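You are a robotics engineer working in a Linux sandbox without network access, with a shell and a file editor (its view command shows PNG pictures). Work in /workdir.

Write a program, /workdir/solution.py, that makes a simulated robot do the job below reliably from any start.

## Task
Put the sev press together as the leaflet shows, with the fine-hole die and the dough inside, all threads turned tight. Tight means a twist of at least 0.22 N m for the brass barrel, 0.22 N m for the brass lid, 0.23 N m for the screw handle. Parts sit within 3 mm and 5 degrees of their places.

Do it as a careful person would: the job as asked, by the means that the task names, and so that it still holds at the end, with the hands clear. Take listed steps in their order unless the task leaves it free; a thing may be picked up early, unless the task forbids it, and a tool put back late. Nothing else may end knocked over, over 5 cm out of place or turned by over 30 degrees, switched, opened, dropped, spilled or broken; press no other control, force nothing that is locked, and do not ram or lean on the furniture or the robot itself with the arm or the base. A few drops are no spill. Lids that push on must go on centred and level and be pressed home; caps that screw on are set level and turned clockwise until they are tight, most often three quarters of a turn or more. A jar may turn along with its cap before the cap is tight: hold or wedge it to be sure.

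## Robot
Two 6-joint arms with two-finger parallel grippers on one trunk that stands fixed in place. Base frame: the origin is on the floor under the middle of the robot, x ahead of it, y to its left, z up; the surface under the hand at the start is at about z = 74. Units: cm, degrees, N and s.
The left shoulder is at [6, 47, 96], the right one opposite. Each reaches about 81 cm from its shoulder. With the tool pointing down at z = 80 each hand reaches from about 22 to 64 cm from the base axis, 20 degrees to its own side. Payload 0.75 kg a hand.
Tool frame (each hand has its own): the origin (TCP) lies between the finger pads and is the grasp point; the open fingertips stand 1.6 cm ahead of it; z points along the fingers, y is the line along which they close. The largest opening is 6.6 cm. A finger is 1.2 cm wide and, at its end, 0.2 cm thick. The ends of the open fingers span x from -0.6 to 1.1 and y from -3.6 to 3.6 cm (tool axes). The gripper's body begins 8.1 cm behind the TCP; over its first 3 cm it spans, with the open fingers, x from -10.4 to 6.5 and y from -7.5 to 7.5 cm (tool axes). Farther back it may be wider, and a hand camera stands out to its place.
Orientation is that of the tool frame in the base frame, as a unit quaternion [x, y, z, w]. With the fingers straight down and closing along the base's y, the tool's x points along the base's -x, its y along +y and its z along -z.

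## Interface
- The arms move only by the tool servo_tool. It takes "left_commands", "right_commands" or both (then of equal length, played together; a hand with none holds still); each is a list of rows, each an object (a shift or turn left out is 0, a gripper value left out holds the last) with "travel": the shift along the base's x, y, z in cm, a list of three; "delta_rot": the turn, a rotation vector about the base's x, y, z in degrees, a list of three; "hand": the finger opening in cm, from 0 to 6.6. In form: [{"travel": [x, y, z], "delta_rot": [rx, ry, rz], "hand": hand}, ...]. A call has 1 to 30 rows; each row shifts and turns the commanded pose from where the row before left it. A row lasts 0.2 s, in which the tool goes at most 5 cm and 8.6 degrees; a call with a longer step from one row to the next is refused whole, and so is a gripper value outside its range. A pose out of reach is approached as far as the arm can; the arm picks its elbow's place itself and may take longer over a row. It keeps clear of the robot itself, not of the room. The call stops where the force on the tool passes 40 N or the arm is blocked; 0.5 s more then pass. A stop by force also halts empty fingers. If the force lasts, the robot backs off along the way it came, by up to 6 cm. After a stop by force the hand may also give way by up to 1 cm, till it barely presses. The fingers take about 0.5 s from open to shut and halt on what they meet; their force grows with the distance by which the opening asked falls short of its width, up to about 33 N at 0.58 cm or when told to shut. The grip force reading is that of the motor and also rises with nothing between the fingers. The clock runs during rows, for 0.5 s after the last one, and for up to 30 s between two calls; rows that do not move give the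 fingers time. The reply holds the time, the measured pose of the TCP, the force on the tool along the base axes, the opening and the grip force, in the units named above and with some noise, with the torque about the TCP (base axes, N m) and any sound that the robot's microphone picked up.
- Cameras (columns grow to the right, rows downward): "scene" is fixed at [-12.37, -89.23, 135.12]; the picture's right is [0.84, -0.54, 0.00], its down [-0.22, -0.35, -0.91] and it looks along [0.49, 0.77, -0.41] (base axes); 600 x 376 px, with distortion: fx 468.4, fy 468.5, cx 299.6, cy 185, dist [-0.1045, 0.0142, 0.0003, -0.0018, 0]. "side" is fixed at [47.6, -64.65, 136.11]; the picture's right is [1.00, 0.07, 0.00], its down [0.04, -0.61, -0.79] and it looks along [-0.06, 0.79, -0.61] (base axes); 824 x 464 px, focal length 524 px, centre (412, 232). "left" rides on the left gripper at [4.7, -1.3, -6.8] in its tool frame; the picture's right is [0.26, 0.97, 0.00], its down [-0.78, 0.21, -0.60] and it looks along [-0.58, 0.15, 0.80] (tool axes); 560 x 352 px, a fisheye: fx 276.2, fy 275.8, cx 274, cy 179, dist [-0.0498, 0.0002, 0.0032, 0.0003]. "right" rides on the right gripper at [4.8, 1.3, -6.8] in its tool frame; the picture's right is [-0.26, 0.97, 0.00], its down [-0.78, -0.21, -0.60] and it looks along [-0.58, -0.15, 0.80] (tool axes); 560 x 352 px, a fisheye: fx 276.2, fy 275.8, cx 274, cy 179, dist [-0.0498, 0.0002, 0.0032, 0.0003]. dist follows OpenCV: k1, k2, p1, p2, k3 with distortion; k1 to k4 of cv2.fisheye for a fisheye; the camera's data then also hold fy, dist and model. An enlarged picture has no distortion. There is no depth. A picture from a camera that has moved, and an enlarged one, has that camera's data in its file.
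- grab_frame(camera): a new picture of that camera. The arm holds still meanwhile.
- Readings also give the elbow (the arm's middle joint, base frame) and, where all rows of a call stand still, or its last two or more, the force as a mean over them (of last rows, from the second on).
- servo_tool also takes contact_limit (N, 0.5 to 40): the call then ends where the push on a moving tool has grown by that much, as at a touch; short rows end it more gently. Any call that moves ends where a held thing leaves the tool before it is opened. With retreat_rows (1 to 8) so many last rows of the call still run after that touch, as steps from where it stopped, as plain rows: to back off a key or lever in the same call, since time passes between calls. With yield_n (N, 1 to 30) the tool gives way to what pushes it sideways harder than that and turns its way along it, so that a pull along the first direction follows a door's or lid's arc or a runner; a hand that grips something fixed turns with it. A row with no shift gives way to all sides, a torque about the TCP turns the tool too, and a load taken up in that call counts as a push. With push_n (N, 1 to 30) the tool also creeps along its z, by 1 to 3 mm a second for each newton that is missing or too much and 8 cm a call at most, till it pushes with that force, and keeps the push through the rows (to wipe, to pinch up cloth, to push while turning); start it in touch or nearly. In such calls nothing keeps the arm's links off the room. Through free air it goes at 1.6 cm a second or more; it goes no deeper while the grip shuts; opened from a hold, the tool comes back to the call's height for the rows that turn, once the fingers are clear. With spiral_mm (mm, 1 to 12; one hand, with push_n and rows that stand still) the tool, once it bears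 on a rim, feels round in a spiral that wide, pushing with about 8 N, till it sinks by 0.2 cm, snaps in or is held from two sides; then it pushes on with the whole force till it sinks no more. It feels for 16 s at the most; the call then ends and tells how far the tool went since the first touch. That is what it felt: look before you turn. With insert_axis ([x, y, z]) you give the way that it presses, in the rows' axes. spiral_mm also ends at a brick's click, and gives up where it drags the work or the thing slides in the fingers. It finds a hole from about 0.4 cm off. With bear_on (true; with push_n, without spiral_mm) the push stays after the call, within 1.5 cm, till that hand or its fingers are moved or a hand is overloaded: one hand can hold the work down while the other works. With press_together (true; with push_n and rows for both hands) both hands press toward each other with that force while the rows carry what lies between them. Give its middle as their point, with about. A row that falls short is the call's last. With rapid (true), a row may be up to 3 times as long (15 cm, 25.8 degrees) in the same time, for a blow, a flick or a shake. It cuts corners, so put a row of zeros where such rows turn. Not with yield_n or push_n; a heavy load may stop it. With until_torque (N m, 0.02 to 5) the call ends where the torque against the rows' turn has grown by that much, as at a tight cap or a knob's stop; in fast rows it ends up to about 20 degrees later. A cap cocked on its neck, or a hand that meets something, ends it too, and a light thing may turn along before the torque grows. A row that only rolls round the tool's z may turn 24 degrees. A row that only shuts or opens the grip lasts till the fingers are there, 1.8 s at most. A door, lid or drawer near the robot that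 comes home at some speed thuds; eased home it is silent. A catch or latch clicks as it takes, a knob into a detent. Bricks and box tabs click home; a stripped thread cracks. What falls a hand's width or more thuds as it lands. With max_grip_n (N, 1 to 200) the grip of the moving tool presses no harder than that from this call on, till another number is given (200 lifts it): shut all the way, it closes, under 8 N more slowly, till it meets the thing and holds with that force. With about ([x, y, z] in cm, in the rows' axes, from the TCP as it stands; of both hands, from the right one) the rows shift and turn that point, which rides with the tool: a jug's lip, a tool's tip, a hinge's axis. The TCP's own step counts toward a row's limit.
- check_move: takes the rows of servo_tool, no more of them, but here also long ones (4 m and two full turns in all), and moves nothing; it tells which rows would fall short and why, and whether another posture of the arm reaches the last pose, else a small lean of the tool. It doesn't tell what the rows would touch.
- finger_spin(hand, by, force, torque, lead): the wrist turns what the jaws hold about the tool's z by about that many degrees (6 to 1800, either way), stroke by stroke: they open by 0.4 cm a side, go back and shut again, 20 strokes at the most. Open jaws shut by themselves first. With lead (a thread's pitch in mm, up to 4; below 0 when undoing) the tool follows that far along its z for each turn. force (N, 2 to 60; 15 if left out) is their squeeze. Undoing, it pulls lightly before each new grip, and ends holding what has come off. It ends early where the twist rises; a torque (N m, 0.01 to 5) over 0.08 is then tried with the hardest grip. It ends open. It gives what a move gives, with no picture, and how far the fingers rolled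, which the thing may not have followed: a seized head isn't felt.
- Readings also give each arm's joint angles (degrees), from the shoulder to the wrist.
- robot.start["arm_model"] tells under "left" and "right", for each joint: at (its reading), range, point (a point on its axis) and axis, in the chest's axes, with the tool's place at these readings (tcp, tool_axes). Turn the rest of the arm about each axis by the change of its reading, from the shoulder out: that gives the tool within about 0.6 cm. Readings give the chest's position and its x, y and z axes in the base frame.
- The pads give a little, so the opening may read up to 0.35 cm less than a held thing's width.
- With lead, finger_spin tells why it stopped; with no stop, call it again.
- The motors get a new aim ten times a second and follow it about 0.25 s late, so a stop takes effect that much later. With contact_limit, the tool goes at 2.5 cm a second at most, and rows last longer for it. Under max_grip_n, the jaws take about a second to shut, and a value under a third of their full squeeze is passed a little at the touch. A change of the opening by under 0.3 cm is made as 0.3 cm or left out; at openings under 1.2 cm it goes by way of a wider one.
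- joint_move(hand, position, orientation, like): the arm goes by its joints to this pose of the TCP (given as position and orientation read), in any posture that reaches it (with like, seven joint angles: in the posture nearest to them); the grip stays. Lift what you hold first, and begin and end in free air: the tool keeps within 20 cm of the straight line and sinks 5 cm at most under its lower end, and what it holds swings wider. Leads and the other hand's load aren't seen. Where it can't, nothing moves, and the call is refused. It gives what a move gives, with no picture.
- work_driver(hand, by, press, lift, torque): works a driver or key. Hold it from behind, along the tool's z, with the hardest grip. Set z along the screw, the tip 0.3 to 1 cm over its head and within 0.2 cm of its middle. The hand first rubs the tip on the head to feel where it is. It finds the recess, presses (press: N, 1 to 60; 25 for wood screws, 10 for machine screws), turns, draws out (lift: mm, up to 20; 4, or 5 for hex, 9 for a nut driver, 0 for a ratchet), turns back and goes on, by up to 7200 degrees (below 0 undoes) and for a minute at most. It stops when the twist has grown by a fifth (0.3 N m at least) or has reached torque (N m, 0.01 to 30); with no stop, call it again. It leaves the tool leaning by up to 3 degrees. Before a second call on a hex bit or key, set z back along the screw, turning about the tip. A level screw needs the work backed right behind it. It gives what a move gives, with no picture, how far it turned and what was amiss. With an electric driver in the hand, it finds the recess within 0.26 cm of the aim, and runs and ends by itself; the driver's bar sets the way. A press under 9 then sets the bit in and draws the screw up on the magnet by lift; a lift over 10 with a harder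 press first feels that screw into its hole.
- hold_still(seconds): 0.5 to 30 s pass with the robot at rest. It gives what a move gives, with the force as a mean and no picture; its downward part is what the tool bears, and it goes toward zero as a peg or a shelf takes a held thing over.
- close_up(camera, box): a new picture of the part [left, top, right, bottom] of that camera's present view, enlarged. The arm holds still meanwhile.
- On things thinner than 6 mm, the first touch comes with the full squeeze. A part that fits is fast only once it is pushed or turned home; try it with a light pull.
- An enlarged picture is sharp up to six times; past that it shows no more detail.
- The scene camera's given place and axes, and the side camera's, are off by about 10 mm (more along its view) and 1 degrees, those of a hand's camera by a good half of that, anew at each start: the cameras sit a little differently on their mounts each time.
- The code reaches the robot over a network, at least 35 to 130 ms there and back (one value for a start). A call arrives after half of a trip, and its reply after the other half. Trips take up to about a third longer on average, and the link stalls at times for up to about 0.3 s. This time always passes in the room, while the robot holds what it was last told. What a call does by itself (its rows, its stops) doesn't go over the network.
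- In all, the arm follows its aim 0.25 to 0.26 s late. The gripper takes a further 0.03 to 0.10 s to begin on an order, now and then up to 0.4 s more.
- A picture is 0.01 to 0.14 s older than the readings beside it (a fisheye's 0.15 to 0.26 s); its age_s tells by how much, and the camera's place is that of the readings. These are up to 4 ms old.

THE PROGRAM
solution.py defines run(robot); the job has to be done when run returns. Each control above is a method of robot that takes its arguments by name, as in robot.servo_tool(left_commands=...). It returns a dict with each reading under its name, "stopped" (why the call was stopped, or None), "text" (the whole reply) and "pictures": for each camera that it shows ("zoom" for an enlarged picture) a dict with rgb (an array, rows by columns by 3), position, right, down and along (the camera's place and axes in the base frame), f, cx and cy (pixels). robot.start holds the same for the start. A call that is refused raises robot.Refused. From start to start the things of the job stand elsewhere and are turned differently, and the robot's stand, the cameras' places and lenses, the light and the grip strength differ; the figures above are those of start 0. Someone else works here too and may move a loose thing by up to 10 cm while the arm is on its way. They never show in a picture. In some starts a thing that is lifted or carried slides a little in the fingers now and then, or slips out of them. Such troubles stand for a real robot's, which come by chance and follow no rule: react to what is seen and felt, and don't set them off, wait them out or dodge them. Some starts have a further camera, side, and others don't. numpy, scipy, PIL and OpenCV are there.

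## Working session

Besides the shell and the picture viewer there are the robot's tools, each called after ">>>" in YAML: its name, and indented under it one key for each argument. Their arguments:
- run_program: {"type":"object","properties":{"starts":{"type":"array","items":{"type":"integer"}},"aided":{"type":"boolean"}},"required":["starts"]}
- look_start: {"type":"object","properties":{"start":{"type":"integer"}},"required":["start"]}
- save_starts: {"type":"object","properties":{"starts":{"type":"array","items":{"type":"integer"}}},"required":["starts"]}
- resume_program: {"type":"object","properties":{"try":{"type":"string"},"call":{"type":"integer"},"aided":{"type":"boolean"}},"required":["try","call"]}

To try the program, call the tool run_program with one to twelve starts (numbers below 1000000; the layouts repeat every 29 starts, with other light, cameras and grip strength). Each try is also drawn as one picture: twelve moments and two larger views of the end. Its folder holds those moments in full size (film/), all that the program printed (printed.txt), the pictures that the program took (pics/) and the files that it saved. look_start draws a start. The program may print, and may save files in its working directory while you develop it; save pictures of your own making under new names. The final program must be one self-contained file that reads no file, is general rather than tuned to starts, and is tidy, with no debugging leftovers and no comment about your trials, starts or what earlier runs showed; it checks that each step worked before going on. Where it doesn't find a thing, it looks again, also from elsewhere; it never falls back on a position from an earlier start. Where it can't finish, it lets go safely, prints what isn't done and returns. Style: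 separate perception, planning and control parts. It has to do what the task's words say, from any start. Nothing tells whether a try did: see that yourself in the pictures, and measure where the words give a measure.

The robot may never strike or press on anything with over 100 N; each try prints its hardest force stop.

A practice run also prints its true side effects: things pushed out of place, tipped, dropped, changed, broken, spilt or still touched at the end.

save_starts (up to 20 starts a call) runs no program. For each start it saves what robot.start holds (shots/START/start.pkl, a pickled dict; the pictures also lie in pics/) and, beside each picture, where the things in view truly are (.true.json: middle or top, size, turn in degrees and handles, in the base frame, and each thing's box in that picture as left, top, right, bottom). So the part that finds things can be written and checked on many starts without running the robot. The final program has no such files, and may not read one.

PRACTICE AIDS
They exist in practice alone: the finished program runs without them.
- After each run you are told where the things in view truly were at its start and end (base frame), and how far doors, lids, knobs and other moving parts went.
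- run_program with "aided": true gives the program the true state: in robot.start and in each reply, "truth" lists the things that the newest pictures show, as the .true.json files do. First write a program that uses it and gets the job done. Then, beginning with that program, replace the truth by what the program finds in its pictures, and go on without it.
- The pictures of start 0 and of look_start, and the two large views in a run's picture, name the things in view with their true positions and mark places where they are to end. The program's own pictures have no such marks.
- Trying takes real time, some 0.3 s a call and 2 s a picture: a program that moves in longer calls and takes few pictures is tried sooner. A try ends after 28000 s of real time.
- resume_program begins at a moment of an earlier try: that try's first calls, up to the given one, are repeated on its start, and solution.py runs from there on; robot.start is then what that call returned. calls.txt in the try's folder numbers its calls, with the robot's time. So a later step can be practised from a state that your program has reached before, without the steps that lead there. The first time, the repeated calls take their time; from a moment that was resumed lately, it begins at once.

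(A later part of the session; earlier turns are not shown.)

>>> run_program:
  starts: [113,135,137,129,117,133]

```text
start 113: the program ran to its end; ended at 2315 s after 1416 calls; force stops 0; side effects: none; picture: runs/044_start113/film.png
truly, at the start (base frame, cm): press stand middle [56.8, 0.6, 77.2], turned -96.0 degrees; catch dish middle [51.3, 32.2, 76.3], turned -92.0 degrees; brass yoke middle [68.6, 32.6, 76.0], turned 172.0 degrees; fine-hole die middle [36.9, 43.5, 74.7], turned -120.0 degrees; dough roll middle [60.9, -34.5, 76.8], turned 176.0 degrees; brass piston middle [52.0, -17.0, 76.7], turned -90.0 degrees; brass barrel middle [37.0, -28.4, 77.0], turned -160.0 degrees; brass lid middle [51.3, -26.5, 77.0], turned -90.0 degrees; screw handle middle [42.4, -15.8, 76.2], turned -81.0 degrees; star die middle [39.8, 25.0, 75.7], turned -92.0 degrees; die board middle [51.7, 28.7, 74.5], turned -92.0 degrees; barrel board middle [52.5, -22.0, 76.1], turned -90.0 degrees
truly, at the end (base frame, cm): press stand middle [56.7, 0.7, 77.2], turned -96.0 degrees; catch dish middle [56.7, 0.8, 76.5], turned 170.0 degrees; brass yoke middle [56.8, 0.7, 79.6], turned 84.0 degrees; fine-hole die middle [56.7, 0.7, 81.0], turned 69.0 degrees; dough roll middle [56.8, 0.9, 83.3], turned 150.0 degrees; brass piston middle [56.7, 0.7, 87.8], turned -122.0 degrees; brass barrel middle [56.8, 0.7, 83.9], turned -111.0 degrees; brass lid middle [56.8, 0.7, 89.2], turned -148.0 degrees; screw handle middle [56.8, 0.7, 93.6], turned 99.0 degrees; napkin middle [50.6, -57.9, 75.5], its own corners [[53.2, -55.4, 74.0], [57.6, -61.4, 75.9], [52.0, -71.0, 74.1], [39.5, -48.9, 74.1]], 38% lying open; star die middle [39.8, 25.0, 75.7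], turned -92.0 degrees; die board middle [51.7, 28.7, 74.5], turned -92.0 degrees; barrel board middle [52.5, -22.0, 76.1], turned -90.0 degrees
truly, parts that move: brown carton left bottom flap turns from 90 (shut) to 0 (open) degrees: 0 at the start, 0 to 0 on the way, 0 at the end; brown carton front bottom flap turns from 90 (shut) to 0 (open) degrees: 0 at the start, 0 to 0 on the way, 0 at the end; brown carton back bottom flap turns from 90 (shut) to 0 (open) degrees: 0 at the start, 0 to 0 on the way, 0 at the end; brown carton right bottom flap turns from 90 (shut) to 0 (open) degrees: -0 at the start, -0 to -0 on the way, -0 at the end
Trying again: the dough is not where it was.
The press is put together.

start 135: the program ran to its end; ended at 2024 s after 1199 calls; force stops 0; side effects: none; picture: runs/044_start135/film.png
truly, at the start (base frame, cm): press stand middle [56.0, -0.4, 77.2], turned -87.0 degrees; catch dish middle [53.3, 32.0, 76.3], turned -90.0 degrees; brass yoke middle [65.2, 38.8, 76.2], turned 94.0 degrees; fine-hole die middle [53.5, 16.9, 75.5], turned 55.0 degrees; dough roll middle [39.8, -13.6, 77.8], turned -66.0 degrees; brass piston middle [51.3, -17.8, 76.7], turned -89.0 degrees; brass barrel middle [50.4, -35.4, 77.6], turned -87.0 degrees; brass lid middle [50.6, -27.3, 77.0], turned -89.0 degrees; screw handle middle [40.2, 3.0, 75.2], turned -24.0 degrees; star die middle [42.0, 24.5, 75.7], turned -90.0 degrees; barrel board middle [51.8, -22.8, 76.1], turned -89.0 degrees; die board middle [53.8, 28.5, 74.5], turned -90.0 degrees
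truly, at the end (base frame, cm): press stand middle [56.0, -0.4, 77.2], turned -87.0 degrees; catch dish middle [56.0, -0.3, 76.5], turned -57.0 degrees; brass yoke middle [56.0, -0.4, 79.6], turned 93.0 degrees; fine-hole die middle [56.1, -0.4, 81.0], turned 72.0 degrees; dough roll middle [56.0, -0.4, 83.3], turned 51.0 degrees; brass piston middle [56.0, -0.4, 87.8], turned 2.0 degrees; brass barrel middle [56.0, -0.4, 83.9], turned -172.0 degrees; brass lid middle [56.0, -0.4, 89.2], turned -123.0 degrees; screw handle middle [56.0, -0.4, 93.6], turned 167.0 degrees; napkin middle [50.7, -57.9, 75.5], its own corners [[53.2, -55.4, 74.0], [57.6, -61.4, 75.9], [52.0, -71.0, 74.1], [39.5, -48.9, 74.1]], 38% lying open; star die middle [42.0, 24.5, 75.7], turned -90.0 degrees; die board middle [53.8, 28.5, 74.5], turned -90.0 degrees; barrel board middle [51.8, -22.8, 76.1], turned -89.0 degrees
truly, parts that move: brown carton left bottom flap turns from 90 (shut) to 0 (open) degrees: 0 at the start, 0 to 0 on the way, 0 at the end; brown carton front bottom flap turns from 90 (shut) to 0 (open) degrees: 0 at the start, 0 to 0 on the way, 0 at the end; brown carton back bottom flap turns from 90 (shut) to 0 (open) degrees: 0 at the start, 0 to 0 on the way, 0 at the end; brown carton right bottom flap turns from 90 (shut) to 0 (open) degrees: -0 at the start, -0 to -0 on the way, -0 at the end
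The press is put together.

start 137: the program ran to its end; ended at 1706 s after 969 calls; force stops 0; side effects: none; picture: runs/044_start137/film.png
truly, at the start (base frame, cm): press stand middle [51.7, -3.0, 77.2], turned -102.0 degrees; catch dish middle [46.7, 25.6, 76.3], turned -83.0 degrees; brass yoke middle [58.5, 23.5, 76.2], turned -83.0 degrees; fine-hole die middle [39.6, 39.4, 74.7], turned -90.0 degrees; dough roll middle [54.0, -41.0, 76.8], turned 127.0 degrees; brass piston middle [47.0, -22.0, 76.7], turned -90.0 degrees; brass barrel middle [58.1, -21.3, 78.0], turned 15.0 degrees; brass lid middle [46.3, -31.5, 77.0], turned -90.0 degrees; screw handle middle [34.8, 3.3, 75.2], turned -6.0 degrees; barrel board middle [47.5, -27.0, 76.1], turned -90.0 degrees; star die middle [36.4, 16.8, 75.7], turned -83.0 degrees; die board middle [47.6, 22.2, 74.5], turned -83.0 degrees
truly, at the end (base frame, cm): press stand middle [51.7, -3.0, 77.2], turned -102.0 degrees; catch dish middle [51.8, -2.9, 76.5], turned -29.0 degrees; brass yoke middle [51.8, -3.1, 79.6], turned -102.0 degrees; fine-hole die middle [51.8, -3.0, 81.0], turned 18.0 degrees; dough roll middle [51.9, -2.8, 83.3], turned 125.0 degrees; brass piston middle [51.7, -3.0, 87.8], turned -46.0 degrees; brass barrel middle [51.8, -3.1, 83.9], turned -89.0 degrees; brass lid middle [51.8, -3.1, 89.2], turned 91.0 degrees; screw handle middle [51.8, -3.1, 93.6], turned 168.0 degrees; napkin middle [45.7, -62.9, 75.5], its own corners [[48.2, -60.4, 74.0], [52.6, -66.4, 75.9], [47.0, -76.0, 74.1], [34.5, -53.9, 74.1]], 38% lying open; barrel board middle [47.5, -27.0, 76.1], turned -90.0 degrees; star die middle [36.4, 16.8, 75.7], turned -83.0 degrees; die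 board middle [47.6, 22.2, 74.5], turned -83.0 degrees
The press is put together.

start 129: the program ran to its end; ended at 1723 s after 968 calls; force stops 0; side effects: none; picture: runs/044_start129/film.png
truly, at the start (base frame, cm): press stand middle [47.7, -1.3, 77.2], turned -89.0 degrees; catch dish middle [47.7, 26.0, 76.3], turned -89.0 degrees; brass yoke middle [60.9, 32.2, 76.2], turned -103.0 degrees; fine-hole die middle [31.9, 26.7, 75.4], turned 28.0 degrees; dough roll middle [59.3, -12.3, 76.8], turned 67.0 degrees; brass piston middle [47.0, -22.0, 76.7], turned -90.0 degrees; brass barrel middle [58.6, -21.3, 78.0], turned -113.0 degrees; brass lid middle [46.3, -31.5, 77.0], turned -90.0 degrees; screw handle middle [45.5, -40.8, 75.2], turned 16.0 degrees; star die middle [36.6, 18.3, 75.7], turned -89.0 degrees; barrel board middle [47.5, -27.0, 76.1], turned -90.0 degrees; die board middle [48.3, 22.5, 74.5], turned -89.0 degrees
truly, at the end (base frame, cm): press stand middle [47.7, -1.3, 77.2], turned -90.0 degrees; catch dish middle [47.7, -1.3, 76.5], turned -95.0 degrees; brass yoke middle [47.8, -1.3, 79.6], turned -90.0 degrees; fine-hole die middle [47.8, -1.2, 81.0], turned -179.0 degrees; dough roll middle [47.7, -1.1, 83.3], turned 138.0 degrees; brass piston middle [47.8, -1.3, 87.8], turned -82.0 degrees; brass barrel middle [47.8, -1.3, 83.9], turned -153.0 degrees; brass lid middle [47.8, -1.3, 89.2], turned 131.0 degrees; screw handle middle [47.8, -1.3, 93.6], turned 160.0 degrees; napkin middle [45.6, -62.9, 75.5], its own corners [[48.2, -60.4, 74.0], [52.6, -66.4, 75.9], [47.0, -76.0, 74.1], [34.5, -53.9, 74.1]], 38% lying open; barrel board middle [47.5, -27.0, 76.1], turned -90.0 degrees; star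 die middle [36.6, 18.3, 75.7], turned -89.0 degrees; die board middle [48.3, 22.5, 74.5], turned -89.0 degrees
Trying again: the dish is not where it was.
The press is put together.

start 117: the program ran to its end; ended at 2156 s after 1288 calls; force stops 0; side effects: none; picture: runs/044_start117/film.png
truly, at the start (base frame, cm): press stand middle [50.7, -5.9, 77.2], turned -95.0 degrees; catch dish middle [45.9, 21.4, 76.3], turned -87.0 degrees; brass yoke middle [57.6, 18.4, 76.2], turned -87.0 degrees; fine-hole die middle [47.3, 11.0, 75.7], turned 177.0 degrees; dough roll middle [47.1, -46.1, 76.8], turned 21.0 degrees; brass piston middle [47.0, -27.0, 76.7], turned -90.0 degrees; brass barrel middle [56.3, -23.8, 78.0], turned 31.0 degrees; brass lid middle [46.3, -36.5, 77.0], turned -90.0 degrees; screw handle middle [33.9, -15.3, 75.2], turned 41.0 degrees; barrel board middle [47.5, -32.0, 76.1], turned -90.0 degrees; star die middle [35.0, 13.4, 75.7], turned -87.0 degrees; die board middle [46.6, 17.9, 74.5], turned -87.0 degrees
truly, at the end (base frame, cm): press stand middle [57.2, -1.4, 77.2], turned -89.0 degrees; catch dish middle [57.2, -1.5, 76.5], turned -26.0 degrees; brass yoke middle [57.2, -1.4, 79.6], turned -90.0 degrees; fine-hole die middle [57.3, -1.4, 81.0], turned -132.0 degrees; dough roll middle [57.3, -1.3, 83.3], turned -98.0 degrees; brass piston middle [57.1, -1.3, 87.8], turned 33.0 degrees; brass barrel middle [57.2, -1.4, 83.9], turned -100.0 degrees; brass lid middle [57.2, -1.4, 89.2], turned -155.0 degrees; screw handle middle [57.2, -1.4, 93.6], turned 104.0 degrees; barrel board middle [47.5, -32.0, 76.1], turned -90.0 degrees; napkin middle [45.6, -67.9, 75.5], its own corners [[48.2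, -65.4, 74.0], [52.6, -71.4, 75.9], [47.0, -81.0, 74.1], [34.5, -58.9, 74.1]], 38% lying open; star die middle [35.4, 13.8, 75.7], turned -85.0 degrees; die board middle [46.9, 18.7, 74.5], turned -85.0 degrees
truly, parts that move: brown carton left bottom flap turns from 90 (shut) to 0 (open) degrees: 0 at the start, 0 to 0 on the way, 0 at the end; brown carton front bottom flap turns from 90 (shut) to 0 (open) degrees: 0 at the start, 0 to 0 on the way, 0 at the end; brown carton back bottom flap turns from 90 (shut) to 0 (open) degrees: 0 at the start, 0 to 0 on the way, 0 at the end; brown carton right bottom flap turns from 90 (shut) to 0 (open) degrees: -0 at the start, -0 to -0 on the way, -0 at the end
Trying again: the dough could not be brought over its place.
The press is put together.

start 133: the program ran to its end; ended at 1077 s after 629 calls; force stops 0; side effects: none; picture: runs/044_start133/film.png
truly, at the start (base frame, cm): press stand middle [35.2, 5.3, 77.2], turned -87.0 degrees; catch dish middle [37.4, 37.3, 76.3], turned -85.0 degrees; brass yoke middle [51.5, 44.1, 76.2], turned -104.0 degrees; fine-hole die middle [43.7, 23.8, 75.7], turned -50.0 degrees; dough roll middle [50.5, -2.2, 76.8], turned -137.0 degrees; brass piston middle [37.0, -12.0, 76.7], turned -90.0 degrees; brass barrel middle [49.6, -14.5, 77.7], turned -58.0 degrees; brass lid middle [36.3, -21.5, 77.0], turned -90.0 degrees; screw handle middle [27.1, 7.4, 75.5], turned -75.0 degrees; die board middle [38.2, 33.8, 74.5], turned -85.0 degrees; star die middle [26.8, 28.8, 75.7], turned -85.0 degrees; barrel board middle [37.5, -17.0, 76.1], turned -90.0 degrees; leaflet middle [68.1, 6.2, 87.3], turned -86.0 degrees
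truly, at the end (base frame, cm): press stand middle [35.2, 5.3, 77.2], turned -87.0 degrees; catch dish middle [35.2, 5.2, 76.5], turned 66.0 degrees; brass yoke middle [35.2, 5.3, 79.6], turned 92.0 degrees; fine-hole die middle [35.2, 5.3, 81.0], turned 14.0 degrees; dough roll middle [35.3, 5.4, 83.3], turned -84.0 degrees; brass piston middle [35.2, 5.4, 87.8], turned -71.0 degrees; brass barrel middle [35.2, 5.3, 83.9], turned -122.0 degrees; brass lid middle [35.2, 5.3, 89.2], turned 55.0 degrees; screw handle middle [35.2, 5.3, 93.6], turned 82.0 degrees; napkin middle [35.6, -52.9, 75.5], its own corners [[38.2, -50.4, 74.0], [42.6, -56.4, 75.9], [37.0, -66.0, 74.1], [24.5, -43.9, 74.1]], 38% lying open; die board middle [38.2, 33.8, 74.5], turned -85.0 degrees; star die middle [26.8, 28.8, 75.7], turned -85.0 degrees; barrel board middle [37.5, -17.0, 76.1], turned -90.0 degrees
The press is put together.
```

View /workdir/runs/044_start117/film.png

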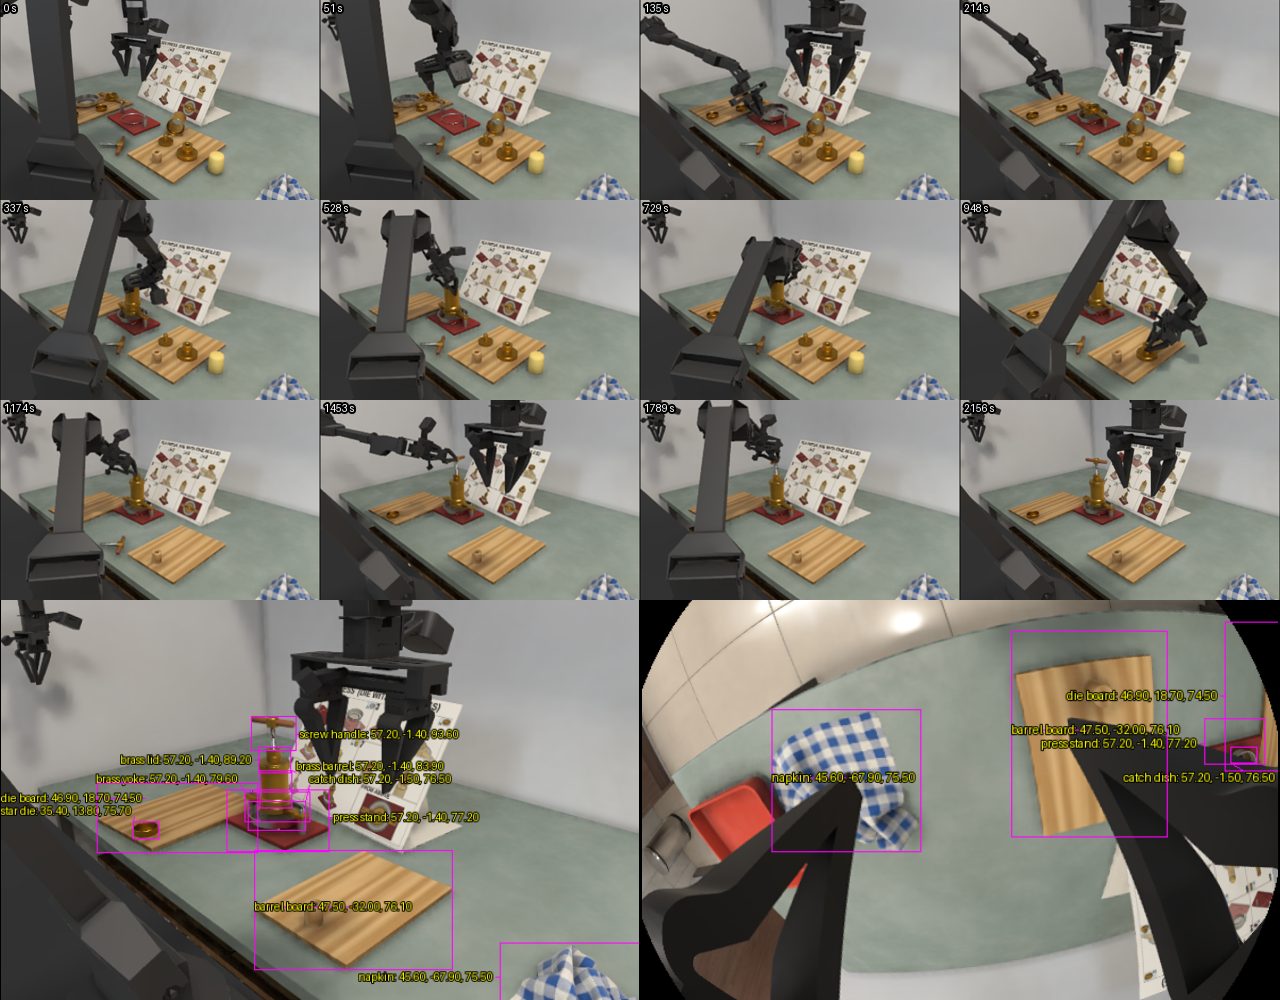

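```bash
cd /workdir && ls runs/044_start117 && head -c 1500 runs/044_start117/calls.txt; echo; tail -n 25 runs/044_start117/calls.txt | cut -c1-260; cat dev/tw.py; cat dev/endtruth.py
```

```text
calls.txt
film
film.png
pics
printed.txt
solution.py
1 2.4 s servo_tool
2 4.2 s servo_tool
3 4.2 s grab_frame
4 6.2 s servo_tool
5 6.2 s grab_frame
6 9.0 s servo_tool
7 9.0 s grab_frame
8 11.8 s servo_tool
9 11.9 s grab_frame
10 14.7 s servo_tool
11 14.8 s grab_frame
12 17.8 s servo_tool
13 17.9 s grab_frame
14 20.7 s servo_tool
15 20.8 s grab_frame
16 24.2 s servo_tool
17 24.3 s grab_frame
18 27.6 s servo_tool
19 27.6 s grab_frame
20 30.3 s servo_tool
21 30.3 s grab_frame
22 32.8 s servo_tool
23 32.8 s grab_frame
24 36.8 s servo_tool
25 36.9 s grab_frame
26 40.3 s servo_tool
27 43.9 s servo_tool
28 44.0 s grab_frame
29 48.4 s servo_tool
30 48.4 s grab_frame
31 51.1 s servo_tool
32 51.1 s grab_frame
33 54.0 s servo_tool
34 54.1 s grab_frame
35 56.1 s servo_tool
36 56.2 s grab_frame
37 59.4 s servo_tool
38 59.5 s grab_frame
39 64.9 s servo_tool
40 65.0 s grab_frame
41 68.2 s servo_tool
42 68.3 s grab_frame
43 70.6 s servo_tool
44 70.7 s grab_frame
45 73.1 s servo_tool
46 73.2 s grab_frame
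47 107.3 s servo_tool
48 110.3 s servo_tool
49 111.3 s servo_tool
50 111.3 s grab_frame
51 113.3 s servo_tool
52 114.0 s servo_tool
53 114.8 s servo_tool
54 114.9 s grab_frame
55 116.6 s servo_tool
56 117.5 s servo_tool
57 118.2 s servo_tool
58 119.0 s servo_tool
59 119.8 s servo_tool
60 120.5 s servo_tool
61 121.7 s servo_tool
62 123.3 s servo_tool
63 123.4 s grab_frame
64 128.2 s servo_tool
65 129.4 s servo_tool
66 130.2 s servo_tool
67 131.0 s servo_tool
68 131.0 s grab_frame
69 134.3 s servo_tool
70 135.1 s servo_tool
71 136.1 s servo_tool

1264 2107.3 s servo_tool
1265 2108.1 s servo_tool
1266 2113.6 s servo_tool
1267 2114.3 s servo_tool
1268 2115.3 s servo_tool
1269 2117.1 s servo_tool
1270 2117.2 s grab_frame
1271 2121.7 s servo_tool
1272 2126.3 s servo_tool
1273 2126.3 s grab_frame
1274 2128.0 s servo_tool
1275 2128.8 s servo_tool
1276 2129.8 s servo_tool
1277 2130.5 s servo_tool
1278 2134.8 s servo_tool
1279 2135.6 s servo_tool
1280 2136.6 s servo_tool
1281 2138.4 s servo_tool
1282 2138.4 s grab_frame
1283 2139.8 s servo_tool
1284 2143.6 s servo_tool
1285 2147.4 s servo_tool
1286 2147.4 s grab_frame
1287 2152.0 s servo_tool
1288 2156.2 s servo_tool
"""true turn of each thread from release to the end: tw.py glob"""
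from offv import *
import re
for d in sorted(glob.glob(f'/workdir/runs/{sys.argv[1]}_*')):
    if not glob.glob(d+'/ck_*'): continue
    run=os.path.basename(d); L=looks(run); calls=sorted(L); first={}; part=None; tight={}
    for l in open(d+'/log.txt'):
        w=l.split()
        if w[0]=='CK': part=w[1]
        elif w[1]=='stroke' and part not in first: first[part]=max(c for c in calls if c<=int(w[0]))
        elif w[1]=='tight': tight[part]=min([c for c in calls if c>int(w[0])] or [calls[-1]])
    out=[]
    for n,below in (('barrel','yoke'),('lid','barrel'),('handle','lid')):
        if n in first and n in tight:
            y=lambda c:L[c].T[N[n]]['yaw']-L[c].T[N[below]]['yaw']
            out.append(f"{n[:3]} {wrap(y(first[n])-y(tight[n])):4.0f} {wrap(y(first[n])-y(calls[-1])):4.0f}")
    print(run.ljust(13),*out,sep=' | ')
"""true end offsets from the stand for finished runs: endtruth.py 038"""
import sys,glob
sys.path.insert(0,'/workdir/dev')
from offv import *
for d in sorted(glob.glob(f'/workdir/runs/{sys.argv[1]}_*')):
    run=d.split('/')[-1]
    try: L=looks(run)
    except Exception as e: print(run,e); continue
    T=L[max(L)].T; S=np.array(T['press stand']['centre'])
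    print(run,' '.join(f"{n[:3]}:{norm((np.array(T[N[n]]['centre'])-S)[:2]):.2f}/{T[N[n]]['centre'][2]:.2f}/{T[N[n]]['tilt']}" for n in PARTS if N[n] in T))
```

>>> run_program:
  starts: [122,140,124,143,132,139,145,147,148,149,150,152]

```text
start 122: the program ran to its end; ended at 1196 s after 641 calls; force stops 0; side effects: none; picture: runs/045_start122/film.png
truly, at the start (base frame, cm): press stand middle [43.7, 9.5, 77.2], turned -111.0 degrees; catch dish middle [43.0, 37.5, 76.3], turned -90.0 degrees; brass yoke middle [54.5, 34.0, 76.2], turned -90.0 degrees; fine-hole die middle [32.1, 47.2, 75.2], turned -167.0 degrees; dough roll middle [27.3, 0.2, 76.8], turned 77.0 degrees; brass piston middle [42.0, -12.0, 76.7], turned -90.0 degrees; brass barrel middle [42.6, -31.7, 77.0], turned -21.0 degrees; brass lid middle [41.3, -21.5, 77.0], turned -90.0 degrees; screw handle middle [26.1, -12.4, 75.0], turned 145.0 degrees; barrel board middle [42.5, -17.0, 76.1], turned -90.0 degrees; star die middle [31.7, 30.0, 75.7], turned -90.0 degrees; die board middle [43.5, 34.0, 74.5], turned -90.0 degrees
truly, at the end (base frame, cm): press stand middle [43.7, 9.5, 77.2], turned -112.0 degrees; catch dish middle [43.8, 9.5, 76.5], turned 28.0 degrees; brass yoke middle [43.7, 9.6, 79.6], turned -112.0 degrees; fine-hole die middle [43.8, 9.5, 81.0], turned 14.0 degrees; dough roll middle [44.0, 9.6, 83.3], turned 125.0 degrees; brass piston middle [43.7, 9.7, 87.8], turned -42.0 degrees; brass barrel middle [43.7, 9.6, 83.9], turned -157.0 degrees; brass lid middle [43.7, 9.6, 89.2], turned 168.0 degrees; screw handle middle [43.7, 9.6, 93.6], turned 105.0 degrees; napkin middle [40.6, -52.9, 75.5], its own corners [[43.2, -50.4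, 74.0], [47.6, -56.4, 75.9], [42.0, -66.0, 74.1], [29.5, -43.9, 74.1]], 38% lying open; star die middle [31.7, 30.0, 75.7], turned -90.0 degrees; die board middle [43.5, 34.0, 74.5], turned -90.0 degrees; barrel board middle [42.5, -17.0, 76.1], turned -90.0 degrees
Trying again: the yoke left the fingers.
The press is put together.

start 140: the program ran to its end; ended at 1106 s after 614 calls; force stops 0; side effects: none; picture: runs/045_start140/film.png
truly, at the start (base frame, cm): press stand middle [36.4, -5.0, 77.2], turned -71.0 degrees; catch dish middle [38.8, 22.6, 76.3], turned -90.0 degrees; brass yoke middle [50.3, 19.1, 76.2], turned -90.0 degrees; fine-hole die middle [23.2, 27.0, 75.4], turned -13.0 degrees; dough roll middle [45.7, -43.9, 76.8], turned 26.0 degrees; brass piston middle [36.6, -27.4, 76.7], turned -89.0 degrees; brass barrel middle [45.1, -32.9, 78.0], turned -139.0 degrees; brass lid middle [36.1, -36.9, 77.0], turned -89.0 degrees; screw handle middle [25.9, -27.9, 76.2], turned 120.0 degrees; barrel board middle [37.2, -32.4, 76.1], turned -89.0 degrees; star die middle [27.5, 15.0, 75.7], turned -90.0 degrees; die board middle [39.3, 19.1, 74.5], turned -90.0 degrees; napkin middle [35.6, -67.9, 75.5], its own corners [[38.2, -65.4, 74.0], [42.6, -71.4, 75.9], [37.0, -81.0, 74.1], [24.5, -58.9, 74.1]], 38% lying open; leaflet middle [68.8, -10.4, 87.3], turned -90.0 degrees
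truly, at the end (base frame, cm): press stand middle [36.4, -5.0, 77.2], turned -72.0 degrees; catch dish middle [36.5, -5.1, 76.5], turned 162.0 degrees; brass yoke middle [36.5, -5.0, 79.6], turned -72.0 degrees; fine-hole die middle [36.4, -5.0, 81.0], turned 75.0 degrees; dough roll middle [36.5, -4.8, 83.3], turned -75.0 degrees; brass piston middle [36.5, -5.0, 87.8], turned 146.0 degrees; brass barrel middle [36.5, -5.0, 83.9], turned -57.0 degrees; brass lid middle [36.5, -5.0, 89.2], turned 155.0 degrees; screw handle middle [36.5, -5.0, 93.6], turned -148.0 degrees; barrel board middle [37.2, -32.4, 76.1], turned -89.0 degrees; napkin middle [35.6, -67.9, 75.5], its own corners [[38.2, -65.4, 74.0], [42.6, -71.4, 75.9], [37.0, -81.0, 74.1], [24.5, -58.9, 74.1]], 38% lying open; die board middle [39.3, 19.1, 74.5], turned -90.0 degrees; star die middle [27.5, 15.0, 75.7], turned -90.0 degrees
The press is put together.

start 124: the program ran to its end; ended at 1185 s after 638 calls; force stops 0; side effects: none; picture: runs/045_start124/film.png
truly, at the start (base frame, cm): press stand middle [47.3, 12.3, 77.2], turned -121.0 degrees; catch dish middle [42.1, 42.8, 76.3], turned -85.0 degrees; brass yoke middle [54.5, 37.1, 76.2], turned 91.0 degrees; fine-hole die middle [40.3, 28.5, 75.7], turned 15.0 degrees; dough roll middle [28.3, 13.3, 76.8], turned -154.0 degrees; brass piston middle [41.7, -7.4, 76.7], turned -91.0 degrees; brass barrel middle [63.3, -14.0, 77.0], turned 7.0 degrees; brass lid middle [40.8, -16.9, 77.0], turned -91.0 degrees; screw handle middle [29.1, -19.7, 75.5], turned -119.0 degrees; die board middle [42.9, 39.4, 74.5], turned -85.0 degrees; star die middle [31.5, 34.4, 75.7], turned -85.0 degrees; barrel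 board middle [42.1, -12.4, 76.1], turned -91.0 degrees; leaflet middle [72.5, 16.8, 87.3], turned -86.0 degrees
truly, at the end (base frame, cm): press stand middle [47.3, 12.3, 77.2], turned -121.0 degrees; catch dish middle [47.4, 12.4, 76.5], turned 74.0 degrees; brass yoke middle [47.3, 12.3, 79.6], turned -121.0 degrees; fine-hole die middle [47.3, 12.2, 81.0], turned -19.0 degrees; dough roll middle [47.2, 12.3, 83.3], turned 8.0 degrees; brass piston middle [47.2, 12.3, 87.8], turned -95.0 degrees; brass barrel middle [47.3, 12.3, 83.9], turned 28.0 degrees; brass lid middle [47.3, 12.3, 89.2], turned 176.0 degrees; screw handle middle [47.3, 12.3, 93.6], turned 119.0 degrees; napkin middle [40.6, -47.9, 75.5], its own corners [[43.2, -45.4, 74.0], [47.6, -51.4, 75.9], [42.0, -61.0, 74.1], [29.5, -38.9, 74.1]], 38% lying open; star die middle [31.5, 34.4, 75.7], turned -85.0 degrees; die board middle [42.9, 39.4, 74.5], turned -85.0 degrees
The press is put together.

start 143: the program ran to its end; ended at 1748 s after 957 calls; force stops 0; side effects: none; picture: runs/045_start143/film.png
truly, at the start (base frame, cm): press stand middle [44.0, -2.2, 77.2], turned -91.0 degrees; catch dish middle [42.1, 27.1, 76.3], turned -93.0 degrees; brass yoke middle [59.3, 31.1, 75.9], turned -73.0 degrees; fine-hole die middle [30.9, 4.7, 74.7], turned -16.0 degrees; dough roll middle [50.2, -20.7, 77.8], turned 69.0 degrees; brass piston middle [42.0, -22.1, 76.7], turned -91.0 degrees; brass barrel middle [57.5, -38.2, 77.0], turned -69.0 degrees; brass lid middle [41.0, -31.6, 77.0], turned -91.0 degrees; screw handle middle [31.7, -13.6, 75.2], turned 110.0 degrees; star die middle [30.4, 20.3, 75.7], turned -93.0 degrees; barrel board middle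 [42.4, -27.1, 76.1], turned -91.0 degrees; die board middle [42.4, 23.6, 74.5], turned -93.0 degrees; leaflet middle [70.6, -2.6, 87.3], turned -91.0 degrees
truly, at the end (base frame, cm): press stand middle [46.1, 0.0, 77.2], turned -90.0 degrees; catch dish middle [46.2, 0.0, 76.5], turned 133.0 degrees; brass yoke middle [46.2, 0.0, 79.6], turned -90.0 degrees; fine-hole die middle [46.1, -0.1, 81.0], turned -24.0 degrees; dough roll middle [46.0, -0.1, 83.3], turned 167.0 degrees; brass piston middle [46.1, 0.0, 87.8], turned 138.0 degrees; brass barrel middle [46.2, 0.0, 83.9], turned -178.0 degrees; brass lid middle [46.2, 0.0, 89.2], turned 140.0 degrees; screw handle middle [46.2, 0.0, 93.6], turned 168.0 degrees; napkin middle [40.7, -62.9, 75.5], its own corners [[43.2, -60.4, 74.0], [47.6, -66.4, 75.9], [42.0, -76.0, 74.1], [29.5, -53.9, 74.1]], 38% lying open; barrel board middle [42.4, -27.1, 76.1], turned -91.0 degrees; star die middle [30.4, 20.3, 75.7], turned -93.0 degrees; die board middle [42.4, 23.6, 74.5], turned -93.0 degrees
The press is put together.

start 132: the program ran to its end; ended at 1107 s after 589 calls; force stops 0; side effects: none; picture: runs/045_start132/film.png
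truly, at the start (base frame, cm): press stand middle [38.5, 8.0, 77.2], turned -90.0 degrees; catch dish middle [38.2, 37.3, 76.3], turned -89.0 degrees; brass yoke middle [49.8, 33.9, 76.2], turned -89.0 degrees; fine-hole die middle [22.1, 43.1, 75.3], turned -167.0 degrees; dough roll middle [51.3, 18.1, 76.8], turned -126.0 degrees; brass piston middle [37.0, -12.0, 76.7], turned -90.0 degrees; brass barrel middle [52.5, -21.6, 77.5], turned -100.0 degrees; brass lid middle [36.3, -21.5, 77.0], turned -90.0 degrees; screw handle middle [26.5, -7.7, 75.5], turned 162.0 degrees; die board middle [38.8, 33.8, 74.5], turned -89.0 degrees; star die middle [27.0, 29.6, 75.7], turned -89.0 degrees; barrel board middle [37.5, -17.0, 76.1], turned -90.0 degrees; leaflet middle [68.4, 11.3, 87.3], turned -92.0 degrees
truly, at the end (base frame, cm): press stand middle [38.5, 8.0, 77.2], turned -90.0 degrees; catch dish middle [38.5, 7.9, 76.5], turned 93.0 degrees; brass yoke middle [38.5, 8.1, 79.6], turned 90.0 degrees; fine-hole die middle [38.4, 8.0, 81.0], turned 48.0 degrees; dough roll middle [38.6, 8.1, 83.3], turned -37.0 degrees; brass piston middle [38.5, 8.0, 87.8], turned -31.0 degrees; brass barrel middle [38.5, 8.1, 83.9], turned -103.0 degrees; brass lid middle [38.5, 8.1, 89.2], turned 57.0 degrees; screw handle middle [38.5, 8.1, 93.6], turned 156.0 degrees; napkin middle [35.7, -52.9, 75.5], its own corners [[38.2, -50.4, 74.0], [42.6, -56.4, 75.9], [37.0, -66.0, 74.1], [24.5, -43.9, 74.1]], 38% lying open; die board middle [38.8, 33.8, 74.5], turned -89.0 degrees; star die middle [27.0, 29.6, 75.7], turned -89.0 degrees; barrel board middle [37.5, -17.0, 76.1], turned -90.0 degrees
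The press is put together.

start 139: the program ran to its end; ended at 1572 s after 888 calls; force stops 0; side effects: none; picture: runs/045_start139/film.png
truly, at the start (base frame, cm): press stand middle [42.7, 0.6, 77.2], turned -98.0 degrees; catch dish middle [43.0, 32.5, 76.3], turned -90.0 degrees; brass yoke middle [54.5, 29.0, 76.2], turned -90.0 degrees; fine-hole die middle [42.3, 19.9, 75.7], turned 79.0 degrees; dough roll middle [55.0, -5.0, 76.8], turned -43.0 degrees; brass piston middle [42.6, -17.1, 76.7], turned -93.0 degrees; brass barrel middle [48.5, -44.0, 77.0], turned 54.0 degrees; brass lid middle [41.3, -26.6, 77.0], turned -93.0 degrees; screw handle middle [40.1, -34.8, 75.2], turned 37.0 degrees; barrel board middle [42.8, -22.2, 76.1], turned -93.0 degrees; star die middle [31.7, 25.0, 75.7], turned -90.0 degrees; die board middle [43.5, 29.0, 74.5], turned -90.0 degrees
truly, at the end (base frame, cm): press stand middle [42.8, 0.7, 77.2], turned -98.0 degrees; catch dish middle [42.9, 0.7, 76.5], turned 69.0 degrees; brass yoke middle [42.8, 0.6, 79.6], turned -99.0 degrees; fine-hole die middle [42.8, 0.7, 81.0], turned -98.0 degrees; dough roll middle [42.9, 0.7, 83.3], turned -62.0 degrees; brass piston middle [42.7, 0.6, 87.8], turned 32.0 degrees; brass barrel middle [42.8, 0.6, 83.9], turned -50.0 degrees; brass lid middle [42.8, 0.6, 89.2], turned 121.0 degrees; screw handle middle [42.8, 0.6, 93.6], turned 91.0 degrees; napkin middle [40.6, -57.9, 75.5], its own corners [[43.1, -55.5, 74.1], [47.6, -61.5, 75.8], [42.0, -71.0, 74.1], [29.5, -48.9, 74.1]], 38% lying open; star die middle [31.7, 25.0, 75.7], turned -90.0 degrees; die board middle [43.5, 29.0, 74.5], turned -90.0 degrees; barrel board middle [42.8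, -22.2, 76.1], turned -93.0 degrees
Trying again: the dish is not where it was.
The press is put together.

start 145: the program ran to its end; ended at 1169 s after 625 calls; force stops 0; side effects: none; picture: runs/045_start145/film.png
truly, at the start (base frame, cm): press stand middle [46.2, 11.8, 77.2], turned -67.0 degrees; catch dish middle [40.6, 40.1, 76.3], turned -89.0 degrees; brass yoke middle [52.2, 36.7, 76.2], turned -89.0 degrees; fine-hole die middle [25.7, 24.5, 75.4], turned 64.0 degrees; dough roll middle [54.5, -6.0, 77.8], turned -77.0 degrees; brass piston middle [42.0, -7.0, 76.7], turned -90.0 degrees; brass barrel middle [53.1, -23.4, 77.5], turned 10.0 degrees; brass lid middle [41.3, -16.5, 77.0], turned -90.0 degrees; screw handle middle [58.7, -13.9, 74.9], turned -16.0 degrees; barrel board middle [42.5, -12.0, 76.1], turned -90.0 degrees; star die middle [29.5, 32.4, 75.7], turned -89.0 degrees; die board middle [41.2, 36.6, 74.5], turned -89.0 degrees; leaflet middle [75.2, 14.8, 87.3], turned -91.0 degrees
truly, at the end (base frame, cm): press stand middle [46.2, 11.8, 77.2], turned -68.0 degrees; catch dish middle [46.1, 11.9, 76.5], turned 47.0 degrees; brass yoke middle [46.2, 11.9, 79.6], turned -68.0 degrees; fine-hole die middle [46.1, 11.9, 81.0], turned -129.0 degrees; dough roll middle [46.3, 12.0, 83.3], turned -78.0 degrees; brass piston middle [46.1, 11.9, 87.8], turned -23.0 degrees; brass barrel middle [46.2, 11.9, 83.9], turned -157.0 degrees; brass lid middle [46.2, 11.9, 89.2], turned -150.0 degrees; screw handle middle [46.2, 11.9, 93.6], turned 109.0 degrees; napkin middle [40.6, -47.9, 75.5], its own corners [[43.2, -45.4, 74.0], [47.6, -51.4, 75.9], [42.0, -61.0, 74.1], [29.5, -38.9, 74.1]], 38%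 lying open; star die middle [29.5, 32.4, 75.7], turned -89.0 degrees; die board middle [41.2, 36.6, 74.5], turned -89.0 degrees
Trying again: the yoke left the fingers.
The press is put together.

start 147: the program ran to its end; ended at 1397 s after 810 calls; force stops 0; side effects: none; picture: runs/045_start147/film.png
truly, at the start (base frame, cm): press stand middle [40.3, -1.3, 77.2], turned -84.0 degrees; catch dish middle [38.0, 27.5, 76.3], turned -90.0 degrees; brass yoke middle [40.2, 15.2, 76.2], turned -175.0 degrees; fine-hole die middle [29.3, 39.6, 74.7], turned -139.0 degrees; dough roll middle [49.8, -24.3, 77.8], turned -5.0 degrees; brass piston middle [37.0, -22.0, 76.7], turned -90.0 degrees; brass barrel middle [48.4, -35.0, 78.0], turned -2.0 degrees; brass lid middle [36.3, -31.5, 77.0], turned -90.0 degrees; screw handle middle [42.4, -14.3, 76.0], turned -173.0 degrees; barrel board middle [37.5, -27.0, 76.1], turned -90.0 degrees; star die middle [26.7, 20.0, 75.7], turned -90.0 degrees; leaflet middle [66.0, -3.1, 87.3], turned -86.0 degrees; die board middle [38.5, 24.0, 74.5], turned -90.0 degrees; napkin middle [35.6, -62.9, 75.5], its own corners [[38.2, -60.4, 74.0], [42.6, -66.4, 75.9], [37.0, -76.0, 74.1], [24.5, -53.9, 74.1]], 38% lying open
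truly, at the end (base frame, cm): press stand middle [40.3, -1.2, 77.2], turned -85.0 degrees; catch dish middle [40.4, -1.4, 76.5], turned 79.0 degrees; brass yoke middle [40.3, -1.2, 79.6], turned -85.0 degrees; fine-hole die middle [40.4, -1.3, 81.0], turned -83.0 degrees; dough roll middle [40.4, -1.3, 83.3], turned 16.0 degrees; brass piston middle [40.3, -1.2, 87.8], turned 74.0 degrees; brass barrel middle [40.3, -1.2, 83.9], turned -148.0 degrees; brass lid middle [40.3, -1.2, 89.2], turned 138.0 degrees; screw handle middle [40.3, -1.2, 93.6], turned -165.0 degrees; napkin middle [35.6, -62.9, 75.5], its own corners [[38.2, -60.4, 74.0], [42.6, -66.4, 75.9], [37.0, -76.0, 74.1], [24.5, -53.9, 74.1]], 38% lying open; barrel board middle [37.5, -27.0, 76.1], turned -90.0 degrees; die board middle [38.5, 24.0, 74.5], turned -90.0 degrees; star die middle [26.7, 20.0, 75.7], turned -90.0 degrees
Trying again: the die is not in its place.
The press is put together.

start 148: the program ran to its end; ended at 1410 s after 846 calls; force stops 0; side effects: none; picture: runs/045_start148/film.png
truly, at the start (base frame, cm): press stand middle [48.5, 8.0, 77.2], turned -90.0 degrees; catch dish middle [47.2, 36.9, 76.3], turned -93.0 degrees; brass yoke middle [65.0, 40.1, 76.0], turned -154.0 degrees; fine-hole die middle [42.3, 23.1, 75.7], turned 66.0 degrees; dough roll middle [34.6, -23.6, 77.8], turned -24.0 degrees; brass piston middle [47.0, -12.0, 76.7], turned -90.0 degrees; brass barrel middle [31.7, -2.4, 77.0], turned 172.0 degrees; brass lid middle [46.3, -21.5, 77.0], turned -90.0 degrees; screw handle middle [36.2, 7.7, 75.2], turned -18.0 degrees; star die middle [35.5, 30.0, 75.7], turned -93.0 degrees; die board middle [47.5, 33.4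, 74.5], turned -93.0 degrees; barrel board middle [47.5, -17.0, 76.1], turned -90.0 degrees; leaflet middle [78.3, 9.6, 87.3], turned -88.0 degrees
truly, at the end (base frame, cm): press stand middle [48.5, 8.1, 77.2], turned -90.0 degrees; catch dish middle [48.5, 8.0, 76.5], turned 147.0 degrees; brass yoke middle [48.5, 8.1, 79.6], turned -90.0 degrees; fine-hole die middle [48.5, 8.1, 81.0], turned -91.0 degrees; dough roll middle [48.7, 8.0, 83.3], turned -135.0 degrees; brass piston middle [48.5, 8.1, 87.8], turned -55.0 degrees; brass barrel middle [48.5, 8.1, 83.9], turned -64.0 degrees; brass lid middle [48.5, 8.1, 89.2], turned -122.0 degrees; screw handle middle [48.5, 8.1, 93.6], turned 141.0 degrees; star die middle [35.5, 30.0, 75.7], turned -93.0 degrees; napkin middle [45.7, -52.9, 75.5], its own corners [[48.2, -50.4, 74.0], [52.6, -56.4, 75.9], [47.0, -66.0, 74.1], [34.5, -43.9, 74.1]], 38% lying open; die board middle [47.5, 33.4, 74.5], turned -93.0 degrees
Trying again: the barrel is not where it was.
The press is put together.

start 149: the program ran to its end; ended at 1871 s after 1063 calls; force stops 0; side effects: none; picture: runs/045_start149/film.png
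truly, at the start (base frame, cm): press stand middle [48.6, 5.1, 77.2], turned -83.0 degrees; catch dish middle [48.0, 32.5, 76.3], turned -90.0 degrees; brass yoke middle [59.5, 29.0, 76.2], turned -90.0 degrees; fine-hole die middle [34.0, 8.9, 74.7], turned 3.0 degrees; dough roll middle [32.2, -24.2, 76.8], turned -17.0 degrees; brass piston middle [47.0, -17.0, 76.7], turned -90.0 degrees; brass barrel middle [58.0, -35.8, 77.0], turned -73.0 degrees; brass lid middle [46.3, -26.5, 77.0], turned -90.0 degrees; screw handle middle [35.1, -9.0, 75.2], turned -94.0 degrees; star die middle [36.7, 25.0, 75.7], turned -90.0 degrees; barrel board middle [47.5, -22.0, 76.1], turned -90.0 degrees; die board middle [48.5, 29.0, 74.5], turned -90.0 degrees
truly, at the end (base frame, cm): press stand middle [51.0, 3.4, 77.2], turned -102.0 degrees; catch dish middle [51.0, 3.5, 76.5], turned -46.0 degrees; brass yoke middle [51.0, 3.4, 79.6], turned -102.0 degrees; fine-hole die middle [51.0, 3.4, 81.0], turned -72.0 degrees; dough roll middle [50.9, 3.2, 83.3], turned 93.0 degrees; brass piston middle [51.0, 3.4, 87.8], turned -22.0 degrees; brass barrel middle [51.0, 3.4, 83.9], turned -120.0 degrees; brass lid middle [51.0, 3.4, 89.2], turned -164.0 degrees; screw handle middle [51.0, 3.4, 93.6], turned 76.0 degrees; napkin middle [45.6, -57.9, 75.5], its own corners [[48.2, -55.4, 74.0], [52.6, -61.4, 75.9], [47.0, -71.0, 74.1], [34.5, -48.9, 74.1]], 38% lying open; star die middle [36.7, 25.0, 75.7], turned -90.0 degrees; die board middle [48.5, 29.0, 74.5], turned -90.0 degrees; barrel board middle [47.5, -22.0, 76.1], turned -90.0 degrees
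The press is put together.

start 150: the program ran to its end; ended at 1408 s after 801 calls; force stops 0; side effects: none; picture: runs/045_start150/film.png
truly, at the start (base frame, cm): press stand middle [43.2, -4.9, 77.2], turned -84.0 degrees; catch dish middle [41.9, 21.9, 76.3], turned -89.0 degrees; brass yoke middle [53.4, 18.5, 76.2], turned -89.0 degrees; fine-hole die middle [41.7, 11.5, 75.7], turned -157.0 degrees; dough roll middle [55.5, -4.3, 76.8], turned -49.0 degrees; brass piston middle [42.2, -27.7, 76.7], turned -92.0 degrees; brass barrel middle [50.6, -28.9, 78.0], turned -109.0 degrees; brass lid middle [41.2, -37.2, 77.0], turned -92.0 degrees; screw handle middle [32.8, -7.7, 75.2], turned -136.0 degrees; star die middle [30.6, 14.2, 75.7], turned -89.0 degrees; die board middle [42.4, 18.4, 74.5], turned -89.0 degrees; barrel board middle [42.5, -32.7, 76.1], turned -92.0 degrees
truly, at the end (base frame, cm): press stand middle [43.1, -4.9, 77.2], turned -84.0 degrees; catch dish middle [43.1, -4.9, 76.5], turned -11.0 degrees; brass yoke middle [43.2, -4.9, 79.6], turned -84.0 degrees; fine-hole die middle [43.1, -5.0, 81.0], turned 163.0 degrees; dough roll middle [43.0, -4.9, 83.3], turned -120.0 degrees; brass piston middle [43.2, -4.9, 87.8], turned 62.0 degrees; brass barrel middle [43.2, -4.9, 83.9], turned -178.0 degrees; brass lid middle [43.2, -4.9, 89.2], turned 165.0 degrees; screw handle middle [43.2, -4.9, 93.6], turned 62.0 degrees; barrel board middle [42.5, -32.7, 76.1], turned -92.0 degrees; napkin middle [40.7, -67.9, 75.5], its own corners [[43.2, -65.4, 74.0], [47.6, -71.4, 75.9], [42.0, -81.0, 74.1], [29.5, -58.9, 74.1]], 38% lying open; die board middle [42.4, 18.4, 74.5], turned -89.0 degrees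; star die middle [30.6, 14.2, 75.7], turned -89.0 degrees
Trying again: the dish is not in its place.
Trying again: the dish is not in its place.
The press is put together.

start 152: the program ran to its end; ended at 1114 s after 628 calls; force stops 0; side effects: none; picture: runs/045_start152/film.png
truly, at the start (base frame, cm): press stand middle [39.4, 5.5, 77.2], turned -84.0 degrees; catch dish middle [38.0, 32.5, 76.3], turned -90.0 degrees; brass yoke middle [55.7, 35.3, 75.9], turned -68.0 degrees; fine-hole die middle [26.0, 6.2, 74.7], turned 124.0 degrees; dough roll middle [38.7, -33.8, 76.8], turned 29.0 degrees; brass piston middle [37.0, -17.0, 76.7], turned -90.0 degrees; brass barrel middle [60.2, -31.3, 77.0], turned 0.0 degrees; brass lid middle [36.3, -26.5, 77.0], turned -90.0 degrees; screw handle middle [50.2, -16.5, 76.2], turned -120.0 degrees; barrel board middle [37.5, -22.0, 76.1], turned -90.0 degrees; star die middle [26.7, 25.0, 75.7], turned -90.0 degrees; die board middle [38.5, 29.0, 74.5], turned -90.0 degrees
truly, at the end (base frame, cm): press stand middle [39.4, 5.6, 77.2], turned -84.0 degrees; catch dish middle [39.5, 5.6, 76.5], turned 76.0 degrees; brass yoke middle [39.4, 5.6, 79.6], turned -84.0 degrees; fine-hole die middle [39.4, 5.6, 81.0], turned 153.0 degrees; dough roll middle [39.1, 5.6, 83.3], turned -70.0 degrees; brass piston middle [39.4, 5.5, 87.8], turned 119.0 degrees; brass barrel middle [39.4, 5.6, 83.9], turned 97.0 degrees; brass lid middle [39.4, 5.6, 89.2], turned 132.0 degrees; screw handle middle [39.4, 5.6, 93.6], turned 80.0 degrees; napkin middle [35.7, -57.9, 75.5], its own corners [[38.2, -55.4, 74.0], [42.6, -61.4, 75.9], [37.0, -71.0, 74.1], [24.5, -48.9, 74.1]], 38% lying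 open; die board middle [38.5, 29.0, 74.5], turned -90.0 degrees; star die middle [26.7, 25.0, 75.7], turned -90.0 degrees; barrel board middle [37.5, -22.0, 76.1], turned -90.0 degrees
Trying again: the die is not where it was.
The press is put together.
```

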